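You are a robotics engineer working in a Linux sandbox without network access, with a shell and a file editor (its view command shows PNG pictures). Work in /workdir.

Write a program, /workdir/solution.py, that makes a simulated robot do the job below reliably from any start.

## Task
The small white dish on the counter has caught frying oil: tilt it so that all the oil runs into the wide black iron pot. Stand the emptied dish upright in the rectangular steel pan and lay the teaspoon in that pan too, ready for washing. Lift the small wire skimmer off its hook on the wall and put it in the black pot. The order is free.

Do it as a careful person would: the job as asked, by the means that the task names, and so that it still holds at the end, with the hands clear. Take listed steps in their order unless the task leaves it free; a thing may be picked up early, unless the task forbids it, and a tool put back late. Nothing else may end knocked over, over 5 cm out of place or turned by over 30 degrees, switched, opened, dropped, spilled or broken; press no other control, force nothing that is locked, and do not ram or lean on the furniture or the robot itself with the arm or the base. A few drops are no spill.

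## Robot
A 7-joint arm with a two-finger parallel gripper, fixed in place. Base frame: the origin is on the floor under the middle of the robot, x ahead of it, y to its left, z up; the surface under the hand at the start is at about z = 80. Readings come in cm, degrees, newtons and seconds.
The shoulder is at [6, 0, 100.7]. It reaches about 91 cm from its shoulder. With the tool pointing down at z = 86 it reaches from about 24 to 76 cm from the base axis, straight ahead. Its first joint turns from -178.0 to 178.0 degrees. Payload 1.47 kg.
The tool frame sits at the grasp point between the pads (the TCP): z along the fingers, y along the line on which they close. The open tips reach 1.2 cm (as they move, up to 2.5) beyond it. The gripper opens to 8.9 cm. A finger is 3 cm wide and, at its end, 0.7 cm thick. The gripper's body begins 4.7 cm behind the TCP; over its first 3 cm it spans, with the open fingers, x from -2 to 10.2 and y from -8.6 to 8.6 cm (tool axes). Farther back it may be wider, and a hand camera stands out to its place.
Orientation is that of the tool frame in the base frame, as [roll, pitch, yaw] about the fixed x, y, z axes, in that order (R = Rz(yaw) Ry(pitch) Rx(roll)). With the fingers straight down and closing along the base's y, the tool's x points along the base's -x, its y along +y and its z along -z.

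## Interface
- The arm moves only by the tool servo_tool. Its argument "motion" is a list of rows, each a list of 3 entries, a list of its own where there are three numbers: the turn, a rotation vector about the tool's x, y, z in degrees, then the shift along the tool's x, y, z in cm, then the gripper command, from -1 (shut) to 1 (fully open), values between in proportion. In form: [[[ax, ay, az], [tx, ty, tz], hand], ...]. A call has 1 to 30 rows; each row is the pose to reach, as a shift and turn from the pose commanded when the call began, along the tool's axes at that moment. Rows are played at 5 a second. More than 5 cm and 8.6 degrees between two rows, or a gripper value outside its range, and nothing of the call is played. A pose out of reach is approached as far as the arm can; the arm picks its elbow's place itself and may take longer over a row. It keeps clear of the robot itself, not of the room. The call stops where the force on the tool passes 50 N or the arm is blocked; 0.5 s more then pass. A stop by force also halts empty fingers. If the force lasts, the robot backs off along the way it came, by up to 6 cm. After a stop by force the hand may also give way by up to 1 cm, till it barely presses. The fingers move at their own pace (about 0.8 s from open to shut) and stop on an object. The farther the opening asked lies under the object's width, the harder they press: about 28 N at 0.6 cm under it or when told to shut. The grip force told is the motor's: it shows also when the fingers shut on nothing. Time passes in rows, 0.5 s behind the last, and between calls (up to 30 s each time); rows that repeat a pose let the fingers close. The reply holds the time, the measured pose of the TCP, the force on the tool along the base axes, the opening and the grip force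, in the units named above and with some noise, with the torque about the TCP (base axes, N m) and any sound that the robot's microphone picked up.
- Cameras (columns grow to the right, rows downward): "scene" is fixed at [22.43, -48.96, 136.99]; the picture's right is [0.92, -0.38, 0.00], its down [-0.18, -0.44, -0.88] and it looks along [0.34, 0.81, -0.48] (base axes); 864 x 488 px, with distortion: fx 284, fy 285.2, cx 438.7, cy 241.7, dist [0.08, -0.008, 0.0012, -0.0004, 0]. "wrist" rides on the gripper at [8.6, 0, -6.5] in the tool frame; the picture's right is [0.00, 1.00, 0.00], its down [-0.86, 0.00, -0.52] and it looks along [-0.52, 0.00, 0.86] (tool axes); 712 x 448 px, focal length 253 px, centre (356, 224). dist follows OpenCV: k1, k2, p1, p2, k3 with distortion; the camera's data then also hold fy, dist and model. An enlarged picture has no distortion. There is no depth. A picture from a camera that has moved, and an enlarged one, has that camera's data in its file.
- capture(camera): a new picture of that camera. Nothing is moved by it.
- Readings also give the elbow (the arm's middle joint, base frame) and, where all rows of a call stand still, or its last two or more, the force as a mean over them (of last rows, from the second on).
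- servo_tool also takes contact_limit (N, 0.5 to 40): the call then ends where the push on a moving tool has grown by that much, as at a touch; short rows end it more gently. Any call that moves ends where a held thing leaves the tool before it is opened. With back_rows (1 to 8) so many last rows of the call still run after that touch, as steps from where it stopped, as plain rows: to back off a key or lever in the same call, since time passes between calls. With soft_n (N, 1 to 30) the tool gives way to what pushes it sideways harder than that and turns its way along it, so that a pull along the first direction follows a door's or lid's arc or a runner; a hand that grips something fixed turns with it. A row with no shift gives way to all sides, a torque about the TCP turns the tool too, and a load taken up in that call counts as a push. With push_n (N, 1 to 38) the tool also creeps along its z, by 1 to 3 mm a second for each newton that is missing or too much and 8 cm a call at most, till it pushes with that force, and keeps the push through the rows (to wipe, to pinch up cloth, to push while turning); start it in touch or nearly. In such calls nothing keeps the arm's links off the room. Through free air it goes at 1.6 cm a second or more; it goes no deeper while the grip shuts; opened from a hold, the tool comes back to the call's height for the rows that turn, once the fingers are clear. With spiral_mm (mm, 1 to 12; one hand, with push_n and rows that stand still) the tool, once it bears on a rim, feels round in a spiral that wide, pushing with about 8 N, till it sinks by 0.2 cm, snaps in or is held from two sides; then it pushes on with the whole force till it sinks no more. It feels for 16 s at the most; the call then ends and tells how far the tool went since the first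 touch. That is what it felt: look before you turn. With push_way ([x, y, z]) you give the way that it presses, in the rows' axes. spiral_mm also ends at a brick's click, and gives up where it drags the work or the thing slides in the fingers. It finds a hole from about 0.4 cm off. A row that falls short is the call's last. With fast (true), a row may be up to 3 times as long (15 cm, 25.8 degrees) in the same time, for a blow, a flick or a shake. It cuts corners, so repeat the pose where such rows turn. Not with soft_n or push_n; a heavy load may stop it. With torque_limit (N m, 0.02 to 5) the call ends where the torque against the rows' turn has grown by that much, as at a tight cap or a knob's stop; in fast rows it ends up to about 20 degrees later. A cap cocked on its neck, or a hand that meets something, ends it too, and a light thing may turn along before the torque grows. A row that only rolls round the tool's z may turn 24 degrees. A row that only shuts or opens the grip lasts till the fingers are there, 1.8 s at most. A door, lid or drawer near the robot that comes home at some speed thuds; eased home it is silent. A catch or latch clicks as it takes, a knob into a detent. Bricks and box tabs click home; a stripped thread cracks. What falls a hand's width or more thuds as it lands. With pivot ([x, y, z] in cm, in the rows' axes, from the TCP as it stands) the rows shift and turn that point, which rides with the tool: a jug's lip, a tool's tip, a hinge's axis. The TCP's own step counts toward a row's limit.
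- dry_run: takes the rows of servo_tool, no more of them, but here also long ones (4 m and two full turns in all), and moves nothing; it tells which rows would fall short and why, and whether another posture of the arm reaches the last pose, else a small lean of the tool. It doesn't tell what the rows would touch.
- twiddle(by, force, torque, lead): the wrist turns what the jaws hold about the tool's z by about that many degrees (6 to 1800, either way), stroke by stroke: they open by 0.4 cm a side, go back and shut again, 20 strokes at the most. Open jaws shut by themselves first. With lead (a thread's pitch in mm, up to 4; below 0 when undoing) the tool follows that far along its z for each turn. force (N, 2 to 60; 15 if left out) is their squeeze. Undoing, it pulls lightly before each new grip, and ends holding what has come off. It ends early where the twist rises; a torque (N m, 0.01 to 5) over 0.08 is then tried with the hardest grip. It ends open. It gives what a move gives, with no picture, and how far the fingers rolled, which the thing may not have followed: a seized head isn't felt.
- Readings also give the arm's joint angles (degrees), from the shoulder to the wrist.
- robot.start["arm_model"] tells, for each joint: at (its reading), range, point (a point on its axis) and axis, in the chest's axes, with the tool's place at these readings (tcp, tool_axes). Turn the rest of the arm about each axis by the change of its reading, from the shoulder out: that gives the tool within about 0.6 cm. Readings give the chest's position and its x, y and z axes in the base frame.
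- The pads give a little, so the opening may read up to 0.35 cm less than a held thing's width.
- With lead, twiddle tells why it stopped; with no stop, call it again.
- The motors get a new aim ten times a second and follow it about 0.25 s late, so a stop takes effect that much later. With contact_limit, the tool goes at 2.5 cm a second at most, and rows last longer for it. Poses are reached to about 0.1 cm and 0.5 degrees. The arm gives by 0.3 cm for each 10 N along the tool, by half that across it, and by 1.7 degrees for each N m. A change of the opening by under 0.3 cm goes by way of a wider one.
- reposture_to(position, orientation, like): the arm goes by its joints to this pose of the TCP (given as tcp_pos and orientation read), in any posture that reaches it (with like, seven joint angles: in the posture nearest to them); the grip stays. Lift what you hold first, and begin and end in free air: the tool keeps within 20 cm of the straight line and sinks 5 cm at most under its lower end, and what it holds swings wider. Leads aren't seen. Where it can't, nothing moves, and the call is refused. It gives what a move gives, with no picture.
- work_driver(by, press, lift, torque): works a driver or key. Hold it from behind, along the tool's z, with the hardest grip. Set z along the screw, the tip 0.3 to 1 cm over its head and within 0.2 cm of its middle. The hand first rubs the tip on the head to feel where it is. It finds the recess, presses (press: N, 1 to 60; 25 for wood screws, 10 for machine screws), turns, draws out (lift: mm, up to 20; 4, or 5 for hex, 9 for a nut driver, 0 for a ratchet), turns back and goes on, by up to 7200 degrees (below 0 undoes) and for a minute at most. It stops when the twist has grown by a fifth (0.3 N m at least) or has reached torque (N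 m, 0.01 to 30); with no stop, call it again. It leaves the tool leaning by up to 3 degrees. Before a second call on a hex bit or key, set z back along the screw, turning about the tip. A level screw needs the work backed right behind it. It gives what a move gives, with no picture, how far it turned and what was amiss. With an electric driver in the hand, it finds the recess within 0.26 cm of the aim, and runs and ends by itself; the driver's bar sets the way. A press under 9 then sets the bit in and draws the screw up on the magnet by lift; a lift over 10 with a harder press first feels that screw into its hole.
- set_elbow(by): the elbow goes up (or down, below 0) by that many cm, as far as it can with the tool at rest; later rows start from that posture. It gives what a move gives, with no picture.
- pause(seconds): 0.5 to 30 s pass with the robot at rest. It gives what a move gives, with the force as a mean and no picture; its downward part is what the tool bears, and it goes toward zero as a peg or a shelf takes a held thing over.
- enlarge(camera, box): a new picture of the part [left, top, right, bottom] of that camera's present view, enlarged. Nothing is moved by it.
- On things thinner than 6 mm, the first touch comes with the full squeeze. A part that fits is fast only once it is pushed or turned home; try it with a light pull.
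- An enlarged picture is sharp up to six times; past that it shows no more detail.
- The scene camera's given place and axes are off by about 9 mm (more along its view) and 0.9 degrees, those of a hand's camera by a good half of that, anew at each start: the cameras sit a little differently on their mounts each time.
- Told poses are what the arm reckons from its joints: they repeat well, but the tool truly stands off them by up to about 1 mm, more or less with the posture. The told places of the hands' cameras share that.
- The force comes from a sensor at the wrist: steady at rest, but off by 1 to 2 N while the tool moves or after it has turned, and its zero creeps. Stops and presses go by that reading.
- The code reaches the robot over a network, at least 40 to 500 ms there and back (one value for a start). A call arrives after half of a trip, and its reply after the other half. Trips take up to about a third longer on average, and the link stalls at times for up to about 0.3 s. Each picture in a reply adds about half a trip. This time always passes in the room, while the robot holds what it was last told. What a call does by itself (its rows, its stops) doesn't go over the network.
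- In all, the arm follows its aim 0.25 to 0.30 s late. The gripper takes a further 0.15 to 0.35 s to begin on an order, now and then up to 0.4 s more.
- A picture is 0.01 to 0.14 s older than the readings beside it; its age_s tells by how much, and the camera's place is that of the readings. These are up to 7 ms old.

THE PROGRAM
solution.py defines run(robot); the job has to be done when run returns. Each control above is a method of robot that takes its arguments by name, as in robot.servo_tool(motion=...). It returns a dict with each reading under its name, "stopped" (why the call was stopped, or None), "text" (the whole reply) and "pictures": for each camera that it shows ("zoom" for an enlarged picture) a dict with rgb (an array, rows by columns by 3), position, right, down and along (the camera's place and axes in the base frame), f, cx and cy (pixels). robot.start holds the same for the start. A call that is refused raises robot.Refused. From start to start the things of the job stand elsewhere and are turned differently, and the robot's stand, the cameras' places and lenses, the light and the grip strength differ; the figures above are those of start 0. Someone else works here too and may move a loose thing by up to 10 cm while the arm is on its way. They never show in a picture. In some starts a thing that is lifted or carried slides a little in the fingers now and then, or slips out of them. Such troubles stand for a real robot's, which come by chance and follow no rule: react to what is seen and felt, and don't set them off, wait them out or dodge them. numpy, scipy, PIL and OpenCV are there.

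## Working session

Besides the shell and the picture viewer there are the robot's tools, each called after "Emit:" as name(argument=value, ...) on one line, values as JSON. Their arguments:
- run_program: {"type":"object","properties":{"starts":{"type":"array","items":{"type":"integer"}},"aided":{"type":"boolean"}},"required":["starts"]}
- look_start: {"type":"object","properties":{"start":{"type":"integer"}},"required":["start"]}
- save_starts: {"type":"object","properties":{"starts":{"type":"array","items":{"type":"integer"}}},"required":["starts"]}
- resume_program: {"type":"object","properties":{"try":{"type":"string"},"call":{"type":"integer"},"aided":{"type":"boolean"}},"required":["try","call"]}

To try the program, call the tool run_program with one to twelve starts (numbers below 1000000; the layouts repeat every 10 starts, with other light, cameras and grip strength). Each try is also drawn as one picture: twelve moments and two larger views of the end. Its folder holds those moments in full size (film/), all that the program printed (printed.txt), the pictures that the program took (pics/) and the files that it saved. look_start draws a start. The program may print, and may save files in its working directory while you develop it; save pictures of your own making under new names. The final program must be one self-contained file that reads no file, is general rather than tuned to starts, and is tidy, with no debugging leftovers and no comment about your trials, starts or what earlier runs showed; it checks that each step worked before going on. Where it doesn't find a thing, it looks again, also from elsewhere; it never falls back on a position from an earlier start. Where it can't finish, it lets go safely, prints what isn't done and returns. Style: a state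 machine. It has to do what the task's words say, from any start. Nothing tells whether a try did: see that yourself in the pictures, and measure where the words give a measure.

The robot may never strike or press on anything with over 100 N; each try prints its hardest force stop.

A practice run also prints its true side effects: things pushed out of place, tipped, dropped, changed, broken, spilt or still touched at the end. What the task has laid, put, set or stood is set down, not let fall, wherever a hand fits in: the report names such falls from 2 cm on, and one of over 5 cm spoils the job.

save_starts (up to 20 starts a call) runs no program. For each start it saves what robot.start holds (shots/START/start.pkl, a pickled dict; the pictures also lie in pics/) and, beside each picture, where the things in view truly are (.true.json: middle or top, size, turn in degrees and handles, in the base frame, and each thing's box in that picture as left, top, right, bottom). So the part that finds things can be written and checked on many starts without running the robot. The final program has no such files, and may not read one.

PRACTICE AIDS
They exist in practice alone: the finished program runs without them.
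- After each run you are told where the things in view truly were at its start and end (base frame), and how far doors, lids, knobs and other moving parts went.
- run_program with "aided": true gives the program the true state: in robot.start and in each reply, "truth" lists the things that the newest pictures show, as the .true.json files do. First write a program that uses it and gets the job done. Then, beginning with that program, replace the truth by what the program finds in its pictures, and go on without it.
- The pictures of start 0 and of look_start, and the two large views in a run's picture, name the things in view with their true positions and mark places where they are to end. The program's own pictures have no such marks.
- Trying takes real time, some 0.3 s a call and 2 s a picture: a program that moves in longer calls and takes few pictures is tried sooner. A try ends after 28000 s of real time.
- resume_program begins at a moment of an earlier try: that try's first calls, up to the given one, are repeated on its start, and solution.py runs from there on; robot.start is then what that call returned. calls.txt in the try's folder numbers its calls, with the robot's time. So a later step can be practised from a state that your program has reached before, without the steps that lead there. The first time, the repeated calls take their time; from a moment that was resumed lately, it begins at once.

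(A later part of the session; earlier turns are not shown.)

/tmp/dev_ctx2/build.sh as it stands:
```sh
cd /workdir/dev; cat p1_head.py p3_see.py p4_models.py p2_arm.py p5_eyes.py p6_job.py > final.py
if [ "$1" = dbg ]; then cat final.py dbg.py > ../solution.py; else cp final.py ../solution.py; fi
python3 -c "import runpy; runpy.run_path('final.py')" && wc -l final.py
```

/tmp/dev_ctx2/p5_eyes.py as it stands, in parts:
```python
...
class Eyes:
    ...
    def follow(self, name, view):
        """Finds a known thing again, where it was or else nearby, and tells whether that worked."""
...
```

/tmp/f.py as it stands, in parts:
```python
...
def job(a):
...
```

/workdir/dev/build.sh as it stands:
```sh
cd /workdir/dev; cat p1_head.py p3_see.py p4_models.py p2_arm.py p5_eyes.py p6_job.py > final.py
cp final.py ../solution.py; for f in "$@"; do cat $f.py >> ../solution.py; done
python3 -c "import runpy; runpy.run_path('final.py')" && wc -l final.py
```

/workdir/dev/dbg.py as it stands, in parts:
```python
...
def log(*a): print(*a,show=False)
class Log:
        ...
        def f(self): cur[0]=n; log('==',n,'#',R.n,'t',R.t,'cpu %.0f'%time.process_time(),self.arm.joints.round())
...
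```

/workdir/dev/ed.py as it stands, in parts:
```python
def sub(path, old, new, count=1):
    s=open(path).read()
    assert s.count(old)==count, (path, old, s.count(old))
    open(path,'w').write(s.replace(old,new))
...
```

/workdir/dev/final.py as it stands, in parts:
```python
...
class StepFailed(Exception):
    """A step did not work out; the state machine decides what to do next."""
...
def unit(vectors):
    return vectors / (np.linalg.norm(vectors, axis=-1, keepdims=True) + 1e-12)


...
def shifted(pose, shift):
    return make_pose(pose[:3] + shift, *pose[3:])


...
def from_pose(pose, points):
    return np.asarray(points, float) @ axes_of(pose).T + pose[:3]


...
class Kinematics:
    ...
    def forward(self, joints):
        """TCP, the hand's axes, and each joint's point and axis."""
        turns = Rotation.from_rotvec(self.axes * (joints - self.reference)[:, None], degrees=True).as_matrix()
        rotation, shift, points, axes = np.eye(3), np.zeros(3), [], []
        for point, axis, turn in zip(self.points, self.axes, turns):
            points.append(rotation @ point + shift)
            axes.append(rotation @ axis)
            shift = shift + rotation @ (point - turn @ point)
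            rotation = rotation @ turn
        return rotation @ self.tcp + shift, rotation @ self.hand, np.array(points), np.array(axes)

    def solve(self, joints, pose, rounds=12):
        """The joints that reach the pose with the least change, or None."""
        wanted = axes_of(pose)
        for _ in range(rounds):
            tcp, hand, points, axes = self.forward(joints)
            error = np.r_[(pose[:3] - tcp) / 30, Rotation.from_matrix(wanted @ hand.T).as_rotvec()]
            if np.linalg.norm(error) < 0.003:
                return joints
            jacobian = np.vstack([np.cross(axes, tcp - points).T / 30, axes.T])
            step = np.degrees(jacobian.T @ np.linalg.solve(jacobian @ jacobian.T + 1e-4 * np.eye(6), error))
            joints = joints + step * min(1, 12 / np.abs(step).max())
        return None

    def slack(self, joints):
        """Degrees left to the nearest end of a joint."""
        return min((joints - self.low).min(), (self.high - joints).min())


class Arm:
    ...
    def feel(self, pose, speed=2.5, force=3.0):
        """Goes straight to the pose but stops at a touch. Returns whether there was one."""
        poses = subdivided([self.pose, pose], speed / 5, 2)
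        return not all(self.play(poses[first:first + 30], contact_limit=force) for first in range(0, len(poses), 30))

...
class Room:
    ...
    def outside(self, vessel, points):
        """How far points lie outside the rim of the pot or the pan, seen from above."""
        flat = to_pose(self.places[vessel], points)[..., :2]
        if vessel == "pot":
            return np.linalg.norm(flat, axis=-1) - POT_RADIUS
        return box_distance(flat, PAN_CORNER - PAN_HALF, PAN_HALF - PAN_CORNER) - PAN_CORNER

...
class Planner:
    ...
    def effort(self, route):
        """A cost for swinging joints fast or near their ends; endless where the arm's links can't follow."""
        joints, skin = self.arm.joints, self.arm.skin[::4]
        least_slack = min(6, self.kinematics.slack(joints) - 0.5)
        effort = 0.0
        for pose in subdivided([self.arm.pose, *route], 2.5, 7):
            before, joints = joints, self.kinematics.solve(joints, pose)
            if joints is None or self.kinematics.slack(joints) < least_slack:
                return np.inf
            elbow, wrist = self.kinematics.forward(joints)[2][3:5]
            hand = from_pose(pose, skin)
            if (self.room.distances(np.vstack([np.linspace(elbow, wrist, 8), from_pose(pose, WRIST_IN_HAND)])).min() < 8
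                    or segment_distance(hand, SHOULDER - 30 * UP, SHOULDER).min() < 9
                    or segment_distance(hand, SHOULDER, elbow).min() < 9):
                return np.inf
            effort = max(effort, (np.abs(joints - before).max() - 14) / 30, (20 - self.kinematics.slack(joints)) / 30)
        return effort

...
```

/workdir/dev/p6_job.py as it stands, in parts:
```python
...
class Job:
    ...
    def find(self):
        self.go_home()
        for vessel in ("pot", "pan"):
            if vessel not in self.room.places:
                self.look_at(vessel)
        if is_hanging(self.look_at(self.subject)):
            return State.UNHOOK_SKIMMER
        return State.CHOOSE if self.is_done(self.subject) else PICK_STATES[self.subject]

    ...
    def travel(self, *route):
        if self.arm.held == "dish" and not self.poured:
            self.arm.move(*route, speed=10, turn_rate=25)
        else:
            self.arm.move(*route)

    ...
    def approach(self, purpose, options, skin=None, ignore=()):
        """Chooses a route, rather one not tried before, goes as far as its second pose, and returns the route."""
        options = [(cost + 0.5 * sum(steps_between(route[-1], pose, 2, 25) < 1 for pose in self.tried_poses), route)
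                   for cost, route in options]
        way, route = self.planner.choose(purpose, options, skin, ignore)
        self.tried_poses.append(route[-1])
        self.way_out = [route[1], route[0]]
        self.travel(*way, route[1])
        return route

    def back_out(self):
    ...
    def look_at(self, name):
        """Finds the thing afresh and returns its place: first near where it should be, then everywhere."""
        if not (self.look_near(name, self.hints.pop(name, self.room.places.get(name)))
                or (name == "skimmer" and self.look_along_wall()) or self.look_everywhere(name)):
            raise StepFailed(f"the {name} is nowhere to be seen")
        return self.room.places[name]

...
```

```bash
cd /workdir/dev; cat ed.py; cat > /tmp/e.py <<'E'
import sys; sys.path.insert(0,'/workdir/dev')
from ed import *
sub(A,'''        """TCP, the hand's axes, and each joint's point and axis."""''','''        """TCP, the hand's axes, each joint's point, and the Jacobian, in which 30 cm count as a radian."""''')
sub(A,'''        return rotation @ self.tcp + shift, rotation @ self.hand, np.array(points), np.array(axes)
''','''        tcp = rotation @ self.tcp + shift
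        return tcp, rotation @ self.hand, np.array(points), np.hstack([np.cross(axes, tcp - points) / 30, axes]).T
''')
sub(A,'''            tcp, hand, points, axes = self.forward(joints)
''','''            tcp, hand, _, jacobian = self.forward(joints)
''')
sub(A,'''            jacobian = np.vstack([np.cross(axes, tcp - points).T / 30, axes.T])
''','')
sub(A,'''"""A cost for swinging joints fast or near their ends; endless where the arm's links can't follow."""''','''"""A cost for swinging joints fast, near their ends or in line; endless where the arm's links can't follow."""''')
sub(A,'''            elbow, wrist = self.kinematics.forward(joints)[2][3:5]
            hand = from_pose(pose, skin)
''','''            _, _, points, jacobian = self.kinematics.forward(joints)
            elbow, wrist, hand = points[3], points[4], from_pose(pose, skin)
''')
sub(A,'''            effort = max(effort, (np.abs(joints - before).max() - 14) / 30, (20 - self.kinematics.slack(joints)) / 30)
''','''            swing, agility = np.abs(joints - before).max(), np.linalg.svd(jacobian, compute_uv=False).min()
            effort = max(effort, (swing - 14) / 30, (20 - self.kinematics.slack(joints)) / 30, 1 - agility / 0.2)
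''')
sub(J,'''        """Chooses a route, rather one not tried before, goes as far as its second pose, and returns the route."""
''','''        """Chooses a route, rather one not tried before, goes as far as its second pose, and returns the route.

        The hand comes down by feel, as someone may have moved a thing into its way.
        """
''')
sub(J,'''        self.way_out = [route[1], route[0]]
        self.travel(*way, route[1])
        return route
''','''        self.travel(*way[:-1])
        for pose in route[:2]:
            self.way_out = [self.arm.pose]
            if self.arm.feel(pose):
                raise StepFailed(f"the hand met something on its way to {purpose}")
        self.way_out = [route[1], route[0]]
        return route
''')
sub(J,'''            if vessel not in self.room.places:
                self.look_at(vessel)''','''            if vessel not in self.room.places or self.failures[self.subject]:
                self.look_at(vessel)''')
E
python3 /tmp/e.py; bash build.sh dbg
```

```text
def sub(path, old, new, count=1):
    s=open(path).read()
    assert s.count(old)==count, (path, old, s.count(old))
    open(path,'w').write(s.replace(old,new))
def between(path, a, b, new):
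    s=open(path).read(); i=s.index(a); j=s.index(b,i)
    open(path,'w').write(s[:i]+new+s[j:])
H,A,S,M,E,J,D=('/workdir/dev/'+n+'.py' for n in 'p1_head p2_arm p3_see p4_models p5_eyes p6_job dbg'.split())
1405 final.py
```

Emit:
run_program(starts=[57,56,50], aided=true)

```text
start 57: the program ran to its end; ended at 282 s after 145 calls; force stops 0; side effects: none; picture: runs/013_start57/film.png
truly, at the start (base frame, cm): dip dish middle [52.0, 5.0, 81.5], turned -90.0 degrees; iron pot middle [65.5, -12.5, 84.8], turned 0.0 degrees; steel pan middle [46.7, 23.9, 82.0], turned 0.0 degrees; teaspoon middle [34.2, -1.8, 80.7], turned 179.0 degrees; small skimmer middle [89.1, 10.0, 130.6], turned -90.0 degrees; dial middle [37.0, -21.0, 84.8], turned to 0.0 degrees (shut 0.0, open 355.0)
truly, at the end (base frame, cm): dip dish middle [52.1, 23.9, 81.9], turned -99.0 degrees; iron pot middle [65.5, -12.5, 84.8], turned 0.0 degrees; steel pan middle [46.7, 23.9, 82.0], turned 0.0 degrees; teaspoon middle [42.7, 24.0, 81.1], turned -144.0 degrees; small skimmer middle [66.3, -12.6, 85.0], turned -105.0 degrees; dial middle [37.0, -21.0, 84.8], turned to 0.0 degrees (shut 0.0, open 355.0)
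truly, parts that move: dial turns from 0 (shut) to 355 (open) degrees: 0 at the start, 0 to 0 on the way, 0 at the end; left fryer power button slides from 0 (shut) to 4 (open) mm: -0 at the start, -0 to -0 on the way, -0 at the end
The job is done.

start 56: the program ran to its end; ended at 345 s after 173 calls; force stops 0; side effects: none; picture: runs/013_start56/film.png
truly, at the start (base frame, cm): dip dish middle [40.8, -12.8, 81.5], turned 8.0 degrees; iron pot middle [41.0, -44.5, 84.8], turned -45.0 degrees; steel pan middle [51.9, 3.5, 82.0], turned 145.0 degrees; teaspoon middle [29.5, -19.7, 80.7], turned 176.0 degrees; small skimmer middle [73.6, -45.4, 130.6], turned -135.0 degrees
truly, at the end (base frame, cm): dip dish middle [57.1, -0.1, 81.9], turned 47.0 degrees; iron pot middle [41.0, -44.5, 84.8], turned -45.0 degrees; steel pan middle [51.9, 3.5, 82.0], turned 145.0 degrees; teaspoon middle [49.6, 5.3, 81.1], turned -179.0 degrees; small skimmer middle [41.5, -45.1, 84.8], turned -135.0 degrees; dial middle [14.8, -30.4, 84.8], turned to 0.0 degrees (shut 0.0, open 355.0); kitchen timer middle [14.8, -30.4, 81.7], turned -135.0 degrees
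truly, parts that move: dial turns from 0 (shut) to 355 (open) degrees: 0 at the start, 0 to 0 on the way, 0 at the end
PICK_DISH: the dish has slipped out of the fingers
The job is done.

start 50: the program ran to its end; ended at 310 s after 167 calls; force stops 0; side effects: none; picture: runs/013_start50/film.png
truly, at the start (base frame, cm): dip dish middle [47.0, 20.0, 81.5], turned -90.0 degrees; iron pot middle [60.5, 2.5, 84.8], turned 0.0 degrees; steel pan middle [41.8, 39.0, 82.0], turned -25.0 degrees; teaspoon middle [31.8, 12.1, 80.7], turned -10.0 degrees; small skimmer middle [84.1, 25.0, 130.6], turned -90.0 degrees; dial middle [32.0, -6.0, 84.8], turned to 0.0 degrees (shut 0.0, open 355.0); kitchen timer middle [32.0, -6.0, 81.7], turned -90.0 degrees
truly, at the end (base frame, cm): dip dish middle [47.7, 36.3, 81.9], turned 14.0 degrees; iron pot middle [60.5, 2.5, 84.8], turned 0.0 degrees; steel pan middle [41.8, 39.0, 82.0], turned -25.0 degrees; teaspoon middle [39.6, 40.1, 81.1], turned -169.0 degrees; small skimmer middle [61.1, 2.7, 84.9], turned -75.0 degrees; dial middle [32.0, -6.0, 84.8], turned to 0.0 degrees (shut 0.0, open 355.0); kitchen timer middle [32.0, -6.0, 81.7], turned -90.0 degrees
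truly, parts that move: dial turns from 0 (shut) to 355 (open) degrees: 0 at the start, 0 to 0 on the way, 0 at the end; left fryer power button slides from 0 (shut) to 4 (open) mm: -0 at the start, -0 to -0 on the way, -0 at the end
PICK_SPOON: the spoon is not where it was
The job is done.
```

```bash
cd /workdir; cat dev/inj.py; grep -h -E "plan (pour|take|set)|stopped|ELBOW|REACH|DRY" runs/013_*/log.txt | sed -E 's/ +/ /g' | cut -c1-150
```

```text
def inject(job,robot):
    rng=np.random.default_rng(int(np.asarray(robot.start['pictures']['wrist']['rgb']).sum()))
    todo={'skimmer':rng.integers(2,4),'spoon':rng.integers(2,4),'dish':rng.integers(1,3)}
    keep=['skimmer','spoon','dish','skimmer','spoon'][rng.integers(5)]; todo={k:v if k==keep else -1 for k,v in todo.items()}
    move=job.arm.move
    def dropping(*route,**k):
        a=job.arm; n=a.held
        if n and (n!='dish' or job.poured):
            todo[n]-=1
            if todo[n]==0 or (n=='skimmer' and is_hanging(a.pose) and todo[n]>0 and rng.random()<.35):
                todo[n]=-1; way=subdivided([a.pose,*route],2,5); move(*way[:rng.integers(1,len(way)+1)],**k)
                log('  INJECT drop',n,a.pose); a.set_opening(min(a.width+1.5,8.9)); a.wait(1); a.set_opening(0.); raise Slipped(n)
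        move(*route,**k)
    job.arm.move=dropping
 plan take the dish 66 [ 47.2 20.1 82.7 -94. 30. 0. ] z 95.0 cpu 0.4
 plan pour 133 [ 60.2 3.8 97.2 -72.2 -75. 0. ] z 98.7 cpu 0.5
 plan set the dish down 207 [47.8 36.3 83.1 10. 30. -0. ] z 95.0 cpu 0.1
 # 56 servo_tool stopped in row 8: the force on the tool [47.8, 36.38, 83.25] 8.36 [-0.4, -0.5, 0.8] []
 plan take the spoon 72 [ 32.2 12.1 83. -10. 0. 0. ] z 95.0 cpu 0.2
 plan take the spoon 64 [ 35.8 6.7 83. 161. 0. 0. ] z 95.0 cpu 0.1
 # 96 servo_tool stopped in row 4: the force on the tool [35.96, 6.82, 82.58] 2.96 [-0.1, 0.2, 0.1] []
 plan set the spoon down 474 [39.1 40.3 83.2 11.1 0.2 -0.2] z 95.0 cpu 0.2
 # 110 servo_tool stopped in row 9: the force on the tool [39.15, 40.32, 83.15] 0.63 [0.0, 0.1, 0.4] []
 plan take the skimmer 3 [ 79.3 24.9 133.3 17.8 106. 0. ] z 131.5 cpu 0.3
 plan set the skimmer down 24 [61.9 2.6 85.6 9.7 25.2 19.5] z 95.0 cpu 0.1
 # 147 servo_tool stopped in row 7: the force on the tool [61.97, 2.55, 86.01] 0.76 [0.3, 0.4, 0.5] []
 plan take the dish 165 [ 40.7 -12.7 82.7 -80.1 30. 0. ] z 95.0 cpu 0.3
 # 29 servo_tool stopped in row 8: the held thing left th [40.28, -10.21, 86.65] 0.0 [0.0, -0.3, 0.2] []
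 plan take the dish 165 [ 40.9 -11.2 82.7 -107.7 30. 0. ] z 95.0 cpu 0.4
 plan pour 123 [ 41.9 -43.6 99.2 -141.8 -75. 0. ] z 100.7 cpu 0.6
 plan set the dish down 218 [ 57.1 -0.1 83.1 -70. 30. 0. ] z 95.0 cpu 0.4
 # 81 servo_tool stopped in row 9: the force on the tool [57.18, -0.03, 83.13] 8.45 [0.0, -0.1, 0.0] []
 plan take the spoon 72 [ 29.2 -19.5 83. -2.9 0. 0. ] z 95.0 cpu 0.2
 # 102 servo_tool stopped in row 5: the force on the tool [29.03, -19.62, 82.52] 2.94 [0.1, 0.1, 0.5] []
 plan set the spoon down 471 [49.1 5.3 83.1 1.3 0.2 -0.2] z 95.0 cpu 0.1
 # 116 servo_tool stopped in row 9: the force on the tool [49.1, 5.28, 83.08] 0.64 [0.0, 0.0, 0.2] []
 plan take the skimmer 3 [ 69.8 -41.7 133. -33.8 106. 0. ] z 131.2 cpu 0.3
 plan set the skimmer down 24 [ 41.7 -45.5 85.7 -48.4 25.7 12.2] z 95.0 cpu 0.1
 # 153 servo_tool stopped in row 8: the force on the tool [41.67, -45.49, 85.78] 0.77 [0.2, 0.0, -0.5] []
 plan take the dish 69 [ 52. 5.2 82.7 -43.6 30. 0. ] z 95.0 cpu 0.4
 plan pour 133 [ 65.7 -11.1 97.2 -101.7 -75. 0. ] z 98.7 cpu 0.4
 plan set the dish down 213 [ 51.9 24. 83.1 -50. 30. 0. ] z 95.0 cpu 0.4
 # 53 servo_tool stopped in row 8: the force on the tool [51.93, 24.08, 83.14] 8.32 [-0.3, -0.1, 0.5] []
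 plan take the spoon 72 [33.9 -1.6 83. -0.6 0. 0. ] z 95.0 cpu 0.1
 # 74 servo_tool stopped in row 5: the force on the tool [33.98, -1.58, 82.48] 3.01 [0.2, 0.0, 0.2] []
 plan set the spoon down 429 [42.6 23.9 83.1 35.9 -0. -0.2] z 95.0 cpu 0.1
 # 88 servo_tool stopped in row 8: the force on the tool [42.51, 23.92, 83.05] 0.67 [0.1, 0.2, 0.1] []
 plan take the skimmer 3 [ 83.7 9.9 133.1 6.9 106. 0. ] z 131.3 cpu 0.3
 plan set the skimmer down 24 [ 66.7 -12.8 85.7 -17.1 25.9 7.5] z 95.0 cpu 0.1
 # 125 servo_tool stopped in row 8: the force on the tool [66.77, -12.76, 85.86] 0.77 [0.2, -0.2, 0.2] []
```

```bash
cd /workdir; cat dev/p3_see.py dev/p4_models.py
```

```text
# ---------------------------------------------------------------- pictures

def edge_field(rgb):
    """Edges as vectors at twice their normal's angle, and their strength, which levels off with contrast."""
    shades = cv2.GaussianBlur(np.sqrt(rgb.astype(np.float32) + 10), None, 0.7)
    right, down = (cv2.Scharr(shades, cv2.CV_32F, *order, scale=1 / 32) for order in ((1, 0), (0, 1)))
    field = np.dstack([(right ** 2 - down ** 2).mean(axis=2), (2 * right * down).mean(axis=2)])
    shading = np.sqrt(sum((cv2.GaussianBlur(slope, None, 4) ** 2).mean(axis=2) for slope in (right, down)))
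    strength = np.maximum(np.sqrt(np.linalg.norm(field, axis=2)) - shading, 0)
    strength /= cv2.GaussianBlur(cv2.dilate(strength, np.ones((3, 3))), None, 1) + 0.25
    return cv2.GaussianBlur(np.dstack([unit(field), np.ones_like(strength)]) * strength[..., None], None, 0.8)


def texture(rgb):
    """A grey picture without the slow changes of light."""
    shades = np.log(cv2.cvtColor(rgb, cv2.COLOR_RGB2GRAY).astype(np.float32) + 25)
    detail = cv2.GaussianBlur(shades, None, 0.8) - cv2.GaussianBlur(shades, None, 5)
    return (128 + 120 * np.tanh(4 * detail)).astype(np.uint8)


def sampled(image, pixels, border=cv2.BORDER_CONSTANT):
    return cv2.remap(image, np.clip(pixels, -9, 9999).astype(np.float32), None, cv2.INTER_LINEAR, borderMode=border)


@dataclasses.dataclass
class View:
    """A picture of the hand camera."""

    picture: dict
    mount: np.ndarray  # the camera's shift and turn from its told place
    blockers: list  # clouds of points which hide what lies behind them
    scale: float = 1.0

    def __post_init__(self):
        picture = self.picture
        told = Rotation.from_matrix(np.column_stack([picture["right"], picture["down"], picture["along"]]))
        self.origin = picture["position"] + told.apply(self.mount[:3])
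        self.axes = (told * Rotation.from_rotvec(self.mount[3:], degrees=True)).as_matrix()
        self.focal, self.centre = self.scale * picture["f"], self.scale * np.array([picture["cx"], picture["cy"]]) - 0.5

    def project(self, points):
        local = (points - self.origin) @ self.axes
        return local[..., :2] / np.maximum(local[..., 2:], 0.01) * self.focal + self.centre

    def rays(self, pixels):
        return unit(np.column_stack([(pixels - self.centre) / self.focal, np.ones(len(pixels))]) @ self.axes.T)

    def rgb(self):
        return cv2.resize(np.asarray(self.picture["rgb"], np.uint8), None, None, self.scale, self.scale, cv2.INTER_AREA)

    def clear(self):
        """1 where no blocker hides the room."""
        mask = np.ones(self.rgb.shape[:2], np.uint8)
        for points in self.blockers:
            ahead = points[(points - self.origin) @ self.axes[:, 2] > 1]
            if len(ahead):
                cv2.fillConvexPoly(mask, cv2.convexHull(self.project(ahead).astype(np.int32)), 0)
        return cv2.erode(mask, np.ones((5, 5)), borderValue=0)

    def edges(self):
        """The edge field, with the mask as its last layer."""
        return np.dstack([edge_field(self.rgb), np.ones_like(self.clear)]) * self.clear[..., None]

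    @property
    def counter_homography(self):
        lens = np.array([[self.focal, 0, self.centre[0]], [0, self.focal, self.centre[1]], [0, 0, 1]])
        return lens @ self.axes.T @ np.column_stack([direction(0), direction(90), COUNTER_Z * UP - self.origin])


def matches(first, second):
    """Pixels of the same spots in two views."""
    warp, size = first.counter_homography @ np.linalg.inv(second.counter_homography), first.clear.shape[::-1]
    here = texture(first.rgb)
    there = texture(cv2.warpPerspective(second.rgb, warp, size, flags=cv2.INTER_CUBIC, borderMode=cv2.BORDER_REPLICATE))
    shared = cv2.erode(first.clear & cv2.warpPerspective(second.clear, warp, size), np.ones((15, 15)), borderValue=0)
    spots = cv2.goodFeaturesToTrack(here, 300, 0.03, 7, mask=shared, blockSize=5)
    if spots is None:
        return np.zeros((2, 0, 2))
    found, tracked, mismatch = cv2.calcOpticalFlowPyrLK(here, there, spots, None, winSize=(13, 13))
    back = cv2.calcOpticalFlowPyrLK(there, here, found, None, winSize=(13, 13))[0]
    good = (tracked > 0) & (mismatch < 20) & (np.linalg.norm(back - spots, axis=2) < 0.3)
    return spots[good], cv2.perspectiveTransform(found, np.linalg.inv(warp))[good]


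def camera_mount(views):
    """The mount with which the rays of matching pixels meet."""
    pairs = [(a, b, *matches(views[a], views[b])) for a, b in itertools.combinations(range(len(views)), 2)
             if gap(views[a].origin, views[b].origin) > 3]

    def misses(mount):
        mounted, found = [dataclasses.replace(view, mount=mount) for view in views], [0.3 * mount]
        for a, b, here, there in pairs:
            base, rays = unit(mounted[b].origin - mounted[a].origin), mounted[b].rays(there)
            planes = np.cross(base, mounted[a].rays(here)), np.cross(base, rays)
            found.append(mounted[a].focal * (planes[0] * rays).sum(axis=1) / np.linalg.norm(np.hstack(planes), axis=1))
        return np.concatenate(found)

    mount = np.zeros(6)
    for tolerance in (3, 1, 0.3, 0.15):
        mount = least_squares(misses, mount, loss="cauchy", f_scale=tolerance).x
    if np.sum(np.abs(misses(mount)) < 0.3) < 80:
        raise StepFailed("the pictures have too little in common to gauge the camera")
    return mount


class Outline:
    """A thing's edges in its own frame.

    Each part is a list of lines. Along the busy lines the picture has edges of any direction, and
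    along the calm ones it has none. A score of 'sure' or more tells the thing from its look-alikes.
    """

    def __init__(self, *parts, spacing, sure, turns=(0,), busy=(), calm=()):
        parts = [*parts, busy, calm] if busy else [*parts, calm]
        points, tangents, owners = [], [], []
        for owner, lines in enumerate(parts):
            for line in map(np.array, lines):
                marks = np.r_[0, np.cumsum(np.linalg.norm(np.diff(line, axis=0), axis=1))]
                stops = np.linspace(0, marks[-1], int(marks[-1] / spacing) + 2)
                line = np.column_stack([np.interp(stops, marks, values) for values in line.T])
                points += list((line[1:] + line[:-1]) / 2)
                tangents += list(unit(np.diff(line, axis=0)))
                owners += [owner] * (len(line) - 1)
        self.spacing, self.sure, self.turns = spacing, sure, turns
        self.points, self.tangents = np.array(points), np.array(tangents)
        self.radius = np.linalg.norm(self.points[:, :2], axis=1).max()
        members = np.equal.outer(range(len(parts)), owners)
        self.weights = members / np.maximum(members.sum(axis=1, keepdims=True), 1)
        self.undirected = members[-2 if busy else -1:].any(axis=0)

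    def wanted(self, tangents):
        """What each point asks of the edge field, given the tangents in the picture."""
        x, y = unit(tangents).T
        return np.where(self.undirected[:, None], [0, 0, 1], np.column_stack([y * y - x * x, -2 * x * y, 0 * x]))

    @staticmethod
    def rating(support):
        """Joins the parts' edge support to one figure, which is low if any part is missing."""
        return np.exp(np.log(np.maximum(support[:-1], 0) + 1e-3).mean(axis=0)) - 0.35 * support[-1]

    def support(self, views, pose):
        """For each part, the sum of its edge support and of its share in sight over the views."""
        points = from_pose(pose, [self.points, self.points + 0.05 * self.tangents])
        support, seen = 0, 0
        for view in views:
            pixels, onward = view.project(points)
            edges = sampled(view.edges, pixels[None])[0]
            support += self.weights @ (edges[:, :3] * self.wanted(onward - pixels)).sum(axis=1)
            seen += self.weights @ edges[:, 3]
        return support, seen

    def score(self, views, pose):
        support, seen = self.support(views, pose)
        return self.rating(support / np.maximum(seen, 0.6))

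    def refine(self, views, pose, free):
        """The best score near the pose, changing only these of its entries, and the pose that has it."""
        steps = np.diag(np.repeat([1, np.degrees(1 / self.radius)], 3))[list(free)]
        simplex = 0.25 * np.eye(len(free) + 1, len(free), -1)
        best = minimize(lambda change: -self.score(views, pose + change @ steps), simplex[0], method="Nelder-Mead",
                        options={"initial_simplex": simplex, "xatol": 0.01, "fatol": 0.001})
        return -best.fun, pose + best.x @ steps

    def tilted(self, views, source, pose):
        """Of the heights and leans that look much like this level pose in the source view, the best in all views."""
        head = self.weights[0] @ self.points
        spot = from_pose(pose, head)
        ray = unit(source.origin - spot)
        axes = unit(direction(pose[3]) + np.outer(np.linspace(-0.64, 0.64, 17), ray))
        return max((pose_putting(head, spot + rise * ray, bearing(axis), np.degrees(np.arcsin(axis[2])))
                    for rise in np.linspace(-3, 3, 13) for axis in axes), key=functools.partial(self.score, views))

    def candidates(self, views, plane, low, high, turns, count=8):
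        """The likeliest poses with the thing's foot on a rectangle of the plane, at one of these turns."""
        cell, reach = self.spacing, int(self.radius / self.spacing) + 2
        xs, ys = (first + cell * np.arange(-reach, int((last - first) / cell) + reach + 1, 0.5) for first, last in zip(low, high))
        grid = from_pose(plane, np.dstack(np.meshgrid(xs, ys, np.median(self.points[:, 2]))))
        field, visible = 0, 0
        for view in views:
            pixels = view.project(grid)
            clear = sampled(view.clear, pixels).astype(np.float32)[..., None]
            field += edge_field(sampled(view.rgb, pixels, cv2.BORDER_REPLICATE)) * clear
            visible += clear
        layers = cv2.split(cv2.pyrDown(field / np.maximum(visible, len(views) / 2)))
        maps = []
        for turn in turns:
            turned = axes_of(make_pose(UP, turn))[:2]
            columns, rows = np.round(turned @ self.points.T / cell).astype(int) + reach
            support = []
            for weights in self.weights:
                stamps = np.zeros((2 * reach + 1, 2 * reach + 1, 3), np.float32)
                np.add.at(stamps, (rows, columns), self.wanted(self.tangents @ turned.T) * weights[:, None])
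                support.append(sum(cv2.matchTemplate(layer, stamp, cv2.TM_CCORR)
                                   for layer, stamp in zip(layers, cv2.split(stamps)) if stamp.any()))
            maps.append(self.rating(support))
        best, best_turn = np.max(maps, axis=0), np.argmax(maps, axis=0)
        peaks = np.argwhere((best == cv2.dilate(best, np.ones((5, 5)))) & (best > 0.02))
        return [make_pose(from_pose(plane, [low[0] + column * cell, low[1] + row * cell, 0]),
                          plane[3] + turns[best_turn[row, column]], *plane[4:])
                for row, column in sorted(peaks, key=lambda peak: -best[tuple(peak)])[:count]]


# ---------------------------------------------------------------- shapes of the kitchen and its things

def both_sides(*points):
    return [np.array(points), np.array(points) * [1, -1, 1]]


def pan_sides(inset):
    length, width = PAN_HALF - [PAN_CORNER, inset]
    return both_sides((-length, width, PAN_HEIGHT), (length, width, PAN_HEIGHT))


def pan_ends(inset):
    corner = circle(PAN_CORNER - inset, 8, 90) + [*(PAN_HALF - PAN_CORNER), PAN_HEIGHT]
    return [line * [side, 1, 1] for side in (1, -1) for line in both_sides(corner[0] * [1, 0, 1], *corner)]


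# The kitchen's own frame has its origin on the counter, under the shelf's front corner on the
# fryers' side. Its x runs toward the wall and its y along the shelf.
FIXTURES = {
    "shelf": ((0, 0, SHELF_HEIGHT - 1.6), (SHELF_DEPTH, SHELF_LENGTH, SHELF_HEIGHT)),
    "near leg": ((0, 0, 0), (2.7, 2.7, SHELF_HEIGHT)),
    "far leg": ((0, SHELF_LENGTH - 2.7, 0), (2.7, SHELF_LENGTH, SHELF_HEIGHT)),
    "things on the shelf": ((11.5, 21, SHELF_HEIGHT), (SHELF_DEPTH, SHELF_LENGTH, SHELF_HEIGHT + 12)),
    "wall under the window": ((SHELF_DEPTH, -200, -80), (99, 200, 33)),
    "wall beside the window": ((SHELF_DEPTH, 16.4, -80), (99, 200, 200)),
    "window": ((SHELF_DEPTH + 4.5, -200, -80), (99, 200, 200)),
    "hood": ((11, -200, 74), (99, 30, 200)),
    "supply box": ((19, -60, 0), (99, -7, 16)),
    "fryer backs": ((10, -200, 0), (99, COUNTER_END, 14)),
    "fryer covers": ((COUNTER_FRONT, -200, -80), (99, COUNTER_END, 2)),
    "fryer handles": ((-22, -200, 0), (-12, COUNTER_END - 10, 6.5)),
}
# Beyond the work area lie other utensils, among them a larger skimmer, which are no part of the job.
WORK_AREA = (COUNTER_FRONT, COUNTER_END), (SHELF_DEPTH, SHELF_LENGTH - 10)
SHELF_CORNERS = np.array([(1, 0, 1), (0, 0, 1), (0, 1, 1), (1, 1, 1), (1, 0, 1)]) * [SHELF_DEPTH, SHELF_LENGTH, SHELF_HEIGHT]
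SHELF_EDGES = [[edge] for edge in itertools.pairwise(SHELF_CORNERS)]
COUNTER_EDGES = [[(COUNTER_FRONT, COUNTER_END, 0), (COUNTER_FRONT, SHELF_LENGTH, 0)],
                 [(COUNTER_FRONT, COUNTER_END, 1.1), (0, COUNTER_END, 1.1)]]

# The spoon's x points to its bowl, and the skimmer's to its hanging loop.
SPOON_BOWL = [circle(1, 24) * [2.3, 1.42, 0] + [4.7, 0, 0.95]]
SPOON_HANDLE = both_sides((-7, 0, 0.2), *np.linspace((-6.7, 0.42, 0.25), (2.3, 0.2, 1.05), 7))
SKIMMER_RING = [circle(5.2, 36) - [6.5, 0, 0]]
SKIMMER_ROD = both_sides(*np.linspace((-1.3, 0.38, 0), (7.3, 0.38, 0), 6))
SKIMMER_LOOP = both_sides((7.3, 0.1, 0), (9.35, 1.4, 0), (11.8, 1.4, 0))

OUTLINES = {
    "shelf": Outline(*SHELF_EDGES, spacing=0.8, sure=0.2, turns=range(-90, 91, 2)),
    "kitchen": Outline(*SHELF_EDGES, COUNTER_EDGES, spacing=0.8, sure=0.22),
    "dish": Outline([circle(4.28, 48) + 2.85 * UP], spacing=0.25, sure=0.32, calm=[circle(2, 24) + 2 * UP]),
    "pot": Outline([circle(13.8, 72) + 9.5 * UP], spacing=0.5, sure=0.26),
    "pan": Outline(pan_ends(0) + pan_ends(PAN_FLANGE), pan_sides(0) + pan_sides(PAN_FLANGE),
                   spacing=0.4, sure=0.36, turns=range(0, 180, 4)),
    "spoon": Outline(SPOON_BOWL, SPOON_HANDLE, spacing=0.25, sure=0.23, turns=range(0, 360, 4),
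                     busy=[circle(1, 24) * [1.7, 0.8, 0] + [4.7, 0, 0.7]],
                     calm=both_sides((-7.8, 0, 0.2), (-7.2, 1.1, 0.2), (1.7, 1, 1), (3.5, 2.1, 1), (6, 2, 1), (7.8, 0.3, 1))),
    "skimmer": Outline(SKIMMER_RING, SKIMMER_ROD, SKIMMER_LOOP, spacing=0.25, sure=0.24, turns=range(0, 360, 3)),
}
GRIP_WIDTHS = {"dish": (7.9, 8.7), "spoon": (0.45, 1.1), "skimmer": (0.5, 1.1)}
BODIES = {
    "shelf": block((0, SHELF_DEPTH, 0, SHELF_LENGTH, SHELF_HEIGHT - 1.6), (0, SHELF_DEPTH, 0, SHELF_LENGTH, SHELF_HEIGHT), 2),
    "dish": np.vstack([circle(DISH_RADIUS, 16) + DISH_HEIGHT * UP, circle(2.5, 8)]),
    "spoon": np.vstack(SPOON_BOWL + SPOON_HANDLE),
    "skimmer": np.vstack(SKIMMER_RING + SKIMMER_ROD + SKIMMER_LOOP),
}
```

```bash
cd /workdir/dev; cat > inj2.py <<'E'

def inject(job,robot):
    done=set()
    for st,name in (('pick_dish','dish'),('pick_spoon','spoon')):
        def make(st,name,f):
            def g():
                if st not in done:
                    done.add(st); P=job.room.places
                    v=min(('pot','pan'),key=lambda v:job.room.outside(v,P[name][:3])-5*(v=='pot'))
                    d=unit((P[v][:3]-P[name][:3])*[1,1,0]); P[v]=shifted(P[v],9*d); log('  INJECT belief',v,P[v])
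                return f()
            return g
        setattr(job,st,make(st,name,getattr(job,st)))
E
bash build.sh dbg inj2
```

```text
1405 final.py
```

Emit:
run_program(starts=[60,61,62,63,64,65,66,67,68,69], aided=true)

```text
start 60: the program ran to its end; ended at 357 s after 169 calls; force stops 0; side effects: none; picture: runs/014_start60/film.png
truly, at the start (base frame, cm): dip dish middle [47.0, 20.0, 81.5], turned -90.0 degrees; iron pot middle [60.5, 2.5, 84.8], turned 0.0 degrees; steel pan middle [41.8, 39.0, 82.0], turned -25.0 degrees; teaspoon middle [31.8, 12.1, 80.7], turned -10.0 degrees; small skimmer middle [84.1, 25.0, 130.6], turned -90.0 degrees; dial middle [32.0, -6.0, 84.8], turned to 0.0 degrees (shut 0.0, open 355.0); kitchen timer middle [32.0, -6.0, 81.7], turned -90.0 degrees
truly, at the end (base frame, cm): dip dish middle [47.7, 36.3, 81.9], turned 4.0 degrees; iron pot middle [60.5, 2.5, 84.8], turned 0.0 degrees; steel pan middle [41.8, 39.0, 82.0], turned -25.0 degrees; teaspoon middle [38.6, 40.5, 81.1], turned 118.0 degrees; small skimmer middle [61.0, 2.9, 84.8], turned -74.0 degrees; dial middle [32.0, -6.0, 84.8], turned to 0.0 degrees (shut 0.0, open 355.0); kitchen timer middle [32.0, -6.0, 81.7], turned -90.0 degrees
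truly, parts that move: dial turns from 0 (shut) to 355 (open) degrees: 0 at the start, 0 to 0 on the way, 0 at the end; left fryer power button slides from 0 (shut) to 4 (open) mm: -0 at the start, -0 to -0 on the way, -0 at the end
PICK_DISH: the fingers met something beside the dish
The job is done.

start 61: the program ran to its end; ended at 379 s after 153 calls; force stops 0; side effects: none; picture: runs/014_start61/film.png
truly, at the start (base frame, cm): dip dish middle [35.3, -0.8, 81.5], turned 5.0 degrees; iron pot middle [62.2, -4.7, 84.8], turned 156.0 degrees; steel pan middle [51.8, 31.2, 82.0], turned 90.0 degrees; teaspoon middle [26.0, 21.9, 80.7], turned -70.0 degrees; small skimmer middle [84.1, 15.0, 130.6], turned -90.0 degrees; dial middle [32.0, -16.0, 84.8], turned to 0.0 degrees (shut 0.0, open 355.0)
truly, at the end (base frame, cm): dip dish middle [52.1, 25.7, 81.9], turned -143.0 degrees; iron pot middle [62.2, -4.7, 84.8], turned 156.0 degrees; steel pan middle [51.8, 31.2, 82.0], turned 90.0 degrees; teaspoon middle [51.3, 34.9, 81.1], turned -121.0 degrees; small skimmer middle [63.1, -4.7, 85.0], turned -90.0 degrees; dial middle [32.0, -16.0, 84.8], turned to 0.0 degrees (shut 0.0, open 355.0); kitchen timer middle [32.0, -16.0, 81.7], turned -90.0 degrees
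truly, parts that move: dial turns from 0 (shut) to 355 (open) degrees: 0 at the start, 0 to 0 on the way, 0 at the end; left fryer power button slides from 0 (shut) to 4 (open) mm: -0 at the start, -0 to -0 on the way, -0 at the end; left fryer thermostat turns from 0 (shut) to 270 (open) degrees: 0 at the start, 0 to 0 on the way, 0 at the end
The job is done.

start 62: the program ran to its end; ended at 290 s after 151 calls; force stops 0; side effects: none; picture: runs/014_start62/film.png
truly, at the start (base frame, cm): dip dish middle [27.2, 7.3, 81.5], turned -126.0 degrees; iron pot middle [60.5, -2.5, 84.8], turned 0.0 degrees; steel pan middle [48.9, 37.6, 82.0], turned -13.0 degrees; teaspoon middle [28.2, 21.7, 80.7], turned 107.0 degrees; small skimmer middle [84.1, 20.0, 130.6], turned -90.0 degrees; dial middle [32.0, -11.0, 84.8], turned to 0.0 degrees (shut 0.0, open 355.0); kitchen timer middle [32.0, -11.0, 81.7], turned -90.0 degrees
truly, at the end (base frame, cm): dip dish middle [43.9, 38.6, 81.9], turned 95.0 degrees; iron pot middle [60.5, -2.5, 84.8], turned 0.0 degrees; steel pan middle [48.9, 37.6, 82.0], turned -13.0 degrees; teaspoon middle [52.2, 36.8, 81.1], turned 125.0 degrees; small skimmer middle [61.2, -2.5, 84.7], turned -90.0 degrees; dial middle [32.0, -11.0, 84.8], turned to 0.0 degrees (shut 0.0, open 355.0); kitchen timer middle [32.0, -11.0, 81.7], turned -90.0 degrees
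truly, parts that move: dial turns from 0 (shut) to 355 (open) degrees: 0 at the start, 0 to 0 on the way, 0 at the end
The job is done.

start 63: the program ran to its end; ended at 371 s after 195 calls; force stops 0; side effects: none; picture: runs/014_start63/film.png
truly, at the start (base frame, cm): dip dish middle [47.0, 5.0, 81.5], turned -90.0 degrees; iron pot middle [60.5, -12.5, 84.8], turned 0.0 degrees; steel pan middle [37.6, 24.6, 82.0], turned -1.0 degrees; teaspoon middle [28.4, -3.9, 80.7], turned 20.0 degrees; small skimmer middle [84.1, 10.0, 130.6], turned -90.0 degrees; dial middle [32.0, -21.0, 84.8], turned to 0.0 degrees (shut 0.0, open 355.0)
truly, at the end (base frame, cm): dip dish middle [32.4, 24.7, 81.9], turned 0.0 degrees; iron pot middle [54.3, -15.4, 84.8], turned 0.0 degrees; steel pan middle [37.6, 24.6, 82.0], turned -1.0 degrees; teaspoon middle [41.8, 24.6, 81.1], turned 34.0 degrees; small skimmer middle [55.0, -15.5, 85.0], turned -105.0 degrees; dial middle [32.0, -21.0, 84.8], turned to 0.0 degrees (shut 0.0, open 355.0)
truly, parts that move: dial turns from 0 (shut) to 355 (open) degrees: 0 at the start, 0 to 0 on the way, 0 at the end; left fryer power button slides from 0 (shut) to 4 (open) mm: -0 at the start, -0 to -0 on the way, -0 at the end; left fryer thermostat turns from 0 (shut) to 270 (open) degrees: 0 at the start, 0 to 0 on the way, 0 at the end
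PICK_DISH: the hand met something on its way to take the dish
POUR: the dish has slipped out of the fingers
The job is done.

start 64: the program ran to its end; ended at 423 s after 220 calls; force stops 0; side effects: none; picture: runs/014_start64/film.png
truly, at the start (base frame, cm): dip dish middle [47.0, 10.0, 81.5], turned -90.0 degrees; iron pot middle [60.5, -7.5, 84.8], turned 0.0 degrees; steel pan middle [34.8, 30.2, 82.0], turned 39.0 degrees; teaspoon middle [30.2, 2.9, 80.7], turned -170.0 degrees; small skimmer middle [84.1, 15.0, 130.6], turned -90.0 degrees; dial middle [32.0, -16.0, 84.8], turned to 0.0 degrees (shut 0.0, open 355.0)
truly, at the end (base frame, cm): dip dish middle [38.8, 33.6, 81.9], turned 165.0 degrees; iron pot middle [52.1, -6.4, 84.8], turned -1.0 degrees; steel pan middle [34.8, 30.2, 82.0], turned 40.0 degrees; teaspoon middle [31.9, 27.7, 81.1], turned -176.0 degrees; small skimmer middle [52.8, -6.2, 85.0], turned -75.0 degrees; dial middle [32.0, -16.0, 84.8], turned to 0.0 degrees (shut 0.0, open 355.0); kitchen timer middle [32.0, -16.0, 81.7], turned -90.0 degrees
truly, parts that move: dial turns from 0 (shut) to 355 (open) degrees: 0 at the start, 0 to 0 on the way, 0 at the end
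PICK_DISH: the hand met something on its way to take the dish
POUR: the dish has slipped out of the fingers
PICK_SPOON: the fingers met something above the spoon
The job is done.

start 65: the program ran to its end; ended at 280 s after 152 calls; force stops 0; side effects: none; picture: runs/014_start65/film.png
truly, at the start (base frame, cm): dip dish middle [58.7, 8.4, 81.5], turned 104.0 degrees; iron pot middle [65.5, -12.5, 84.8], turned 0.0 degrees; steel pan middle [49.5, 29.7, 82.0], turned -3.0 degrees; teaspoon middle [33.6, -7.7, 80.7], turned 79.0 degrees; small skimmer middle [89.1, 10.0, 130.6], turned -90.0 degrees
truly, at the end (base frame, cm): dip dish middle [44.2, 29.8, 81.9], turned -96.0 degrees; iron pot middle [65.5, -12.5, 84.8], turned 0.0 degrees; steel pan middle [49.5, 29.7, 82.0], turned -3.0 degrees; teaspoon middle [52.6, 29.0, 81.1], turned 34.0 degrees; small skimmer middle [66.3, -12.8, 85.0], turned -105.0 degrees; dial middle [37.0, -21.0, 84.8], turned to 0.0 degrees (shut 0.0, open 355.0)
truly, parts that move: dial turns from 0 (shut) to 355 (open) degrees: 0 at the start, 0 to 0 on the way, 0 at the end; left fryer power button slides from 0 (shut) to 4 (open) mm: -0 at the start, -0 to -0 on the way, -0 at the end; left fryer thermostat turns from 0 (shut) to 270 (open) degrees: 0 at the start, 0 to 0 on the way, 0 at the end
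The job is done.

start 66: the program ran to its end; ended at 324 s after 171 calls; force stops 0; side effects: none; picture: runs/014_start66/film.png
truly, at the start (base frame, cm): dip dish middle [40.8, -12.8, 81.5], turned 8.0 degrees; iron pot middle [41.0, -44.5, 84.8], turned -45.0 degrees; steel pan middle [51.9, 3.5, 82.0], turned 145.0 degrees; teaspoon middle [29.5, -19.7, 80.7], turned 176.0 degrees; small skimmer middle [73.6, -45.4, 130.6], turned -135.0 degrees
truly, at the end (base frame, cm): dip dish middle [57.2, -0.1, 81.9], turned 18.0 degrees; iron pot middle [41.0, -44.5, 84.8], turned -45.0 degrees; steel pan middle [51.9, 3.5, 82.0], turned 145.0 degrees; teaspoon middle [49.0, 5.2, 81.1], turned 177.0 degrees; small skimmer middle [41.5, -45.1, 84.8], turned -135.0 degrees; dial middle [14.8, -30.4, 84.8], turned to 0.0 degrees (shut 0.0, open 355.0); kitchen timer middle [14.8, -30.4, 81.7], turned -135.0 degrees
truly, parts that move: dial turns from 0 (shut) to 355 (open) degrees: 0 at the start, 0 to 0 on the way, 0 at the end
PICK_SPOON: the spoon is not where it was
The job is done.

start 67: the program ran to its end; ended at 349 s after 169 calls; force stops 0; side effects: none; picture: runs/014_start67/film.png
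truly, at the start (base frame, cm): dip dish middle [52.0, 5.0, 81.5], turned -90.0 degrees; iron pot middle [65.5, -12.5, 84.8], turned 0.0 degrees; steel pan middle [46.7, 23.9, 82.0], turned 0.0 degrees; teaspoon middle [34.2, -1.8, 80.7], turned 179.0 degrees; small skimmer middle [89.1, 10.0, 130.6], turned -90.0 degrees; dial middle [37.0, -21.0, 84.8], turned to 0.0 degrees (shut 0.0, open 355.0)
truly, at the end (base frame, cm): dip dish middle [52.0, 24.0, 81.9], turned -106.0 degrees; iron pot middle [65.6, -12.5, 84.8], turned 0.0 degrees; steel pan middle [46.7, 23.9, 82.0], turned 0.0 degrees; teaspoon middle [42.7, 23.7, 81.1], turned -144.0 degrees; small skimmer middle [66.4, -12.9, 85.1], turned -105.0 degrees; dial middle [37.0, -21.0, 84.8], turned to 0.0 degrees (shut 0.0, open 355.0)
truly, parts that move: dial turns from 0 (shut) to 355 (open) degrees: 0 at the start, 0 to 0 on the way, 0 at the end
PICK_DISH: the fingers met something beside the dish
The job is done.

start 68: the program ran to its end; ended at 413 s after 202 calls; force stops 0; side effects: none; picture: runs/014_start68/film.png
truly, at the start (base frame, cm): dip dish middle [47.0, 15.0, 81.5], turned -90.0 degrees; iron pot middle [60.5, -2.5, 84.8], turned 0.0 degrees; steel pan middle [35.0, 32.1, 82.0], turned -171.0 degrees; teaspoon middle [31.6, 9.8, 80.7], turned -147.0 degrees; small skimmer middle [84.1, 20.0, 130.6], turned -90.0 degrees; dial middle [32.0, -11.0, 84.8], turned to 0.0 degrees (shut 0.0, open 355.0)
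truly, at the end (base frame, cm): dip dish middle [40.4, 32.9, 81.9], turned -65.0 degrees; iron pot middle [60.5, -2.5, 84.8], turned 0.0 degrees; steel pan middle [35.0, 32.1, 82.0], turned -171.0 degrees; teaspoon middle [31.7, 31.8, 81.1], turned -135.0 degrees; small skimmer middle [61.1, -2.3, 84.7], turned -91.0 degrees; dial middle [32.0, -11.0, 84.8], turned to 0.0 degrees (shut 0.0, open 355.0); kitchen timer middle [32.0, -11.0, 81.7], turned -90.0 degrees
truly, parts that move: dial turns from 0 (shut) to 355 (open) degrees: 0 at the start, 0 to 0 on the way, 0 at the end; left fryer power button slides from 0 (shut) to 4 (open) mm: -0 at the start, -0 to -0 on the way, -0 at the end
PICK_DISH: the hand met something on its way to take the dish
PICK_SPOON: the spoon has slipped out of the fingers
The job is done.

start 69: the program ran to its end; ended at 325 s after 169 calls; force stops 0; side effects: none; picture: runs/014_start69/film.png
truly, at the start (base frame, cm): dip dish middle [55.9, 25.4, 81.5], turned -2.0 degrees; iron pot middle [60.5, -7.5, 84.8], turned 0.0 degrees; steel pan middle [35.7, 26.7, 82.0], turned 5.0 degrees; teaspoon middle [36.5, 8.2, 80.7], turned 60.0 degrees; small skimmer middle [84.1, 15.0, 130.6], turned -90.0 degrees; dial middle [32.0, -16.0, 84.8], turned to 0.0 degrees (shut 0.0, open 355.0)
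truly, at the end (base frame, cm): dip dish middle [40.8, 27.1, 81.9], turned -129.0 degrees; iron pot middle [60.5, -7.5, 84.8], turned 0.0 degrees; steel pan middle [35.5, 26.7, 82.0], turned 5.0 degrees; teaspoon middle [31.5, 26.4, 81.1], turned 149.0 degrees; small skimmer middle [61.4, -7.4, 84.9], turned -90.0 degrees; dial middle [32.0, -16.0, 84.8], turned to 0.0 degrees (shut 0.0, open 355.0); kitchen timer middle [32.0, -16.0, 81.7], turned -90.0 degrees
truly, parts that move: dial turns from 0 (shut) to 355 (open) degrees: 0 at the start, 0 to 0 on the way, 0 at the end
PICK_DISH: the fingers met something beside the dish
The job is done.
```

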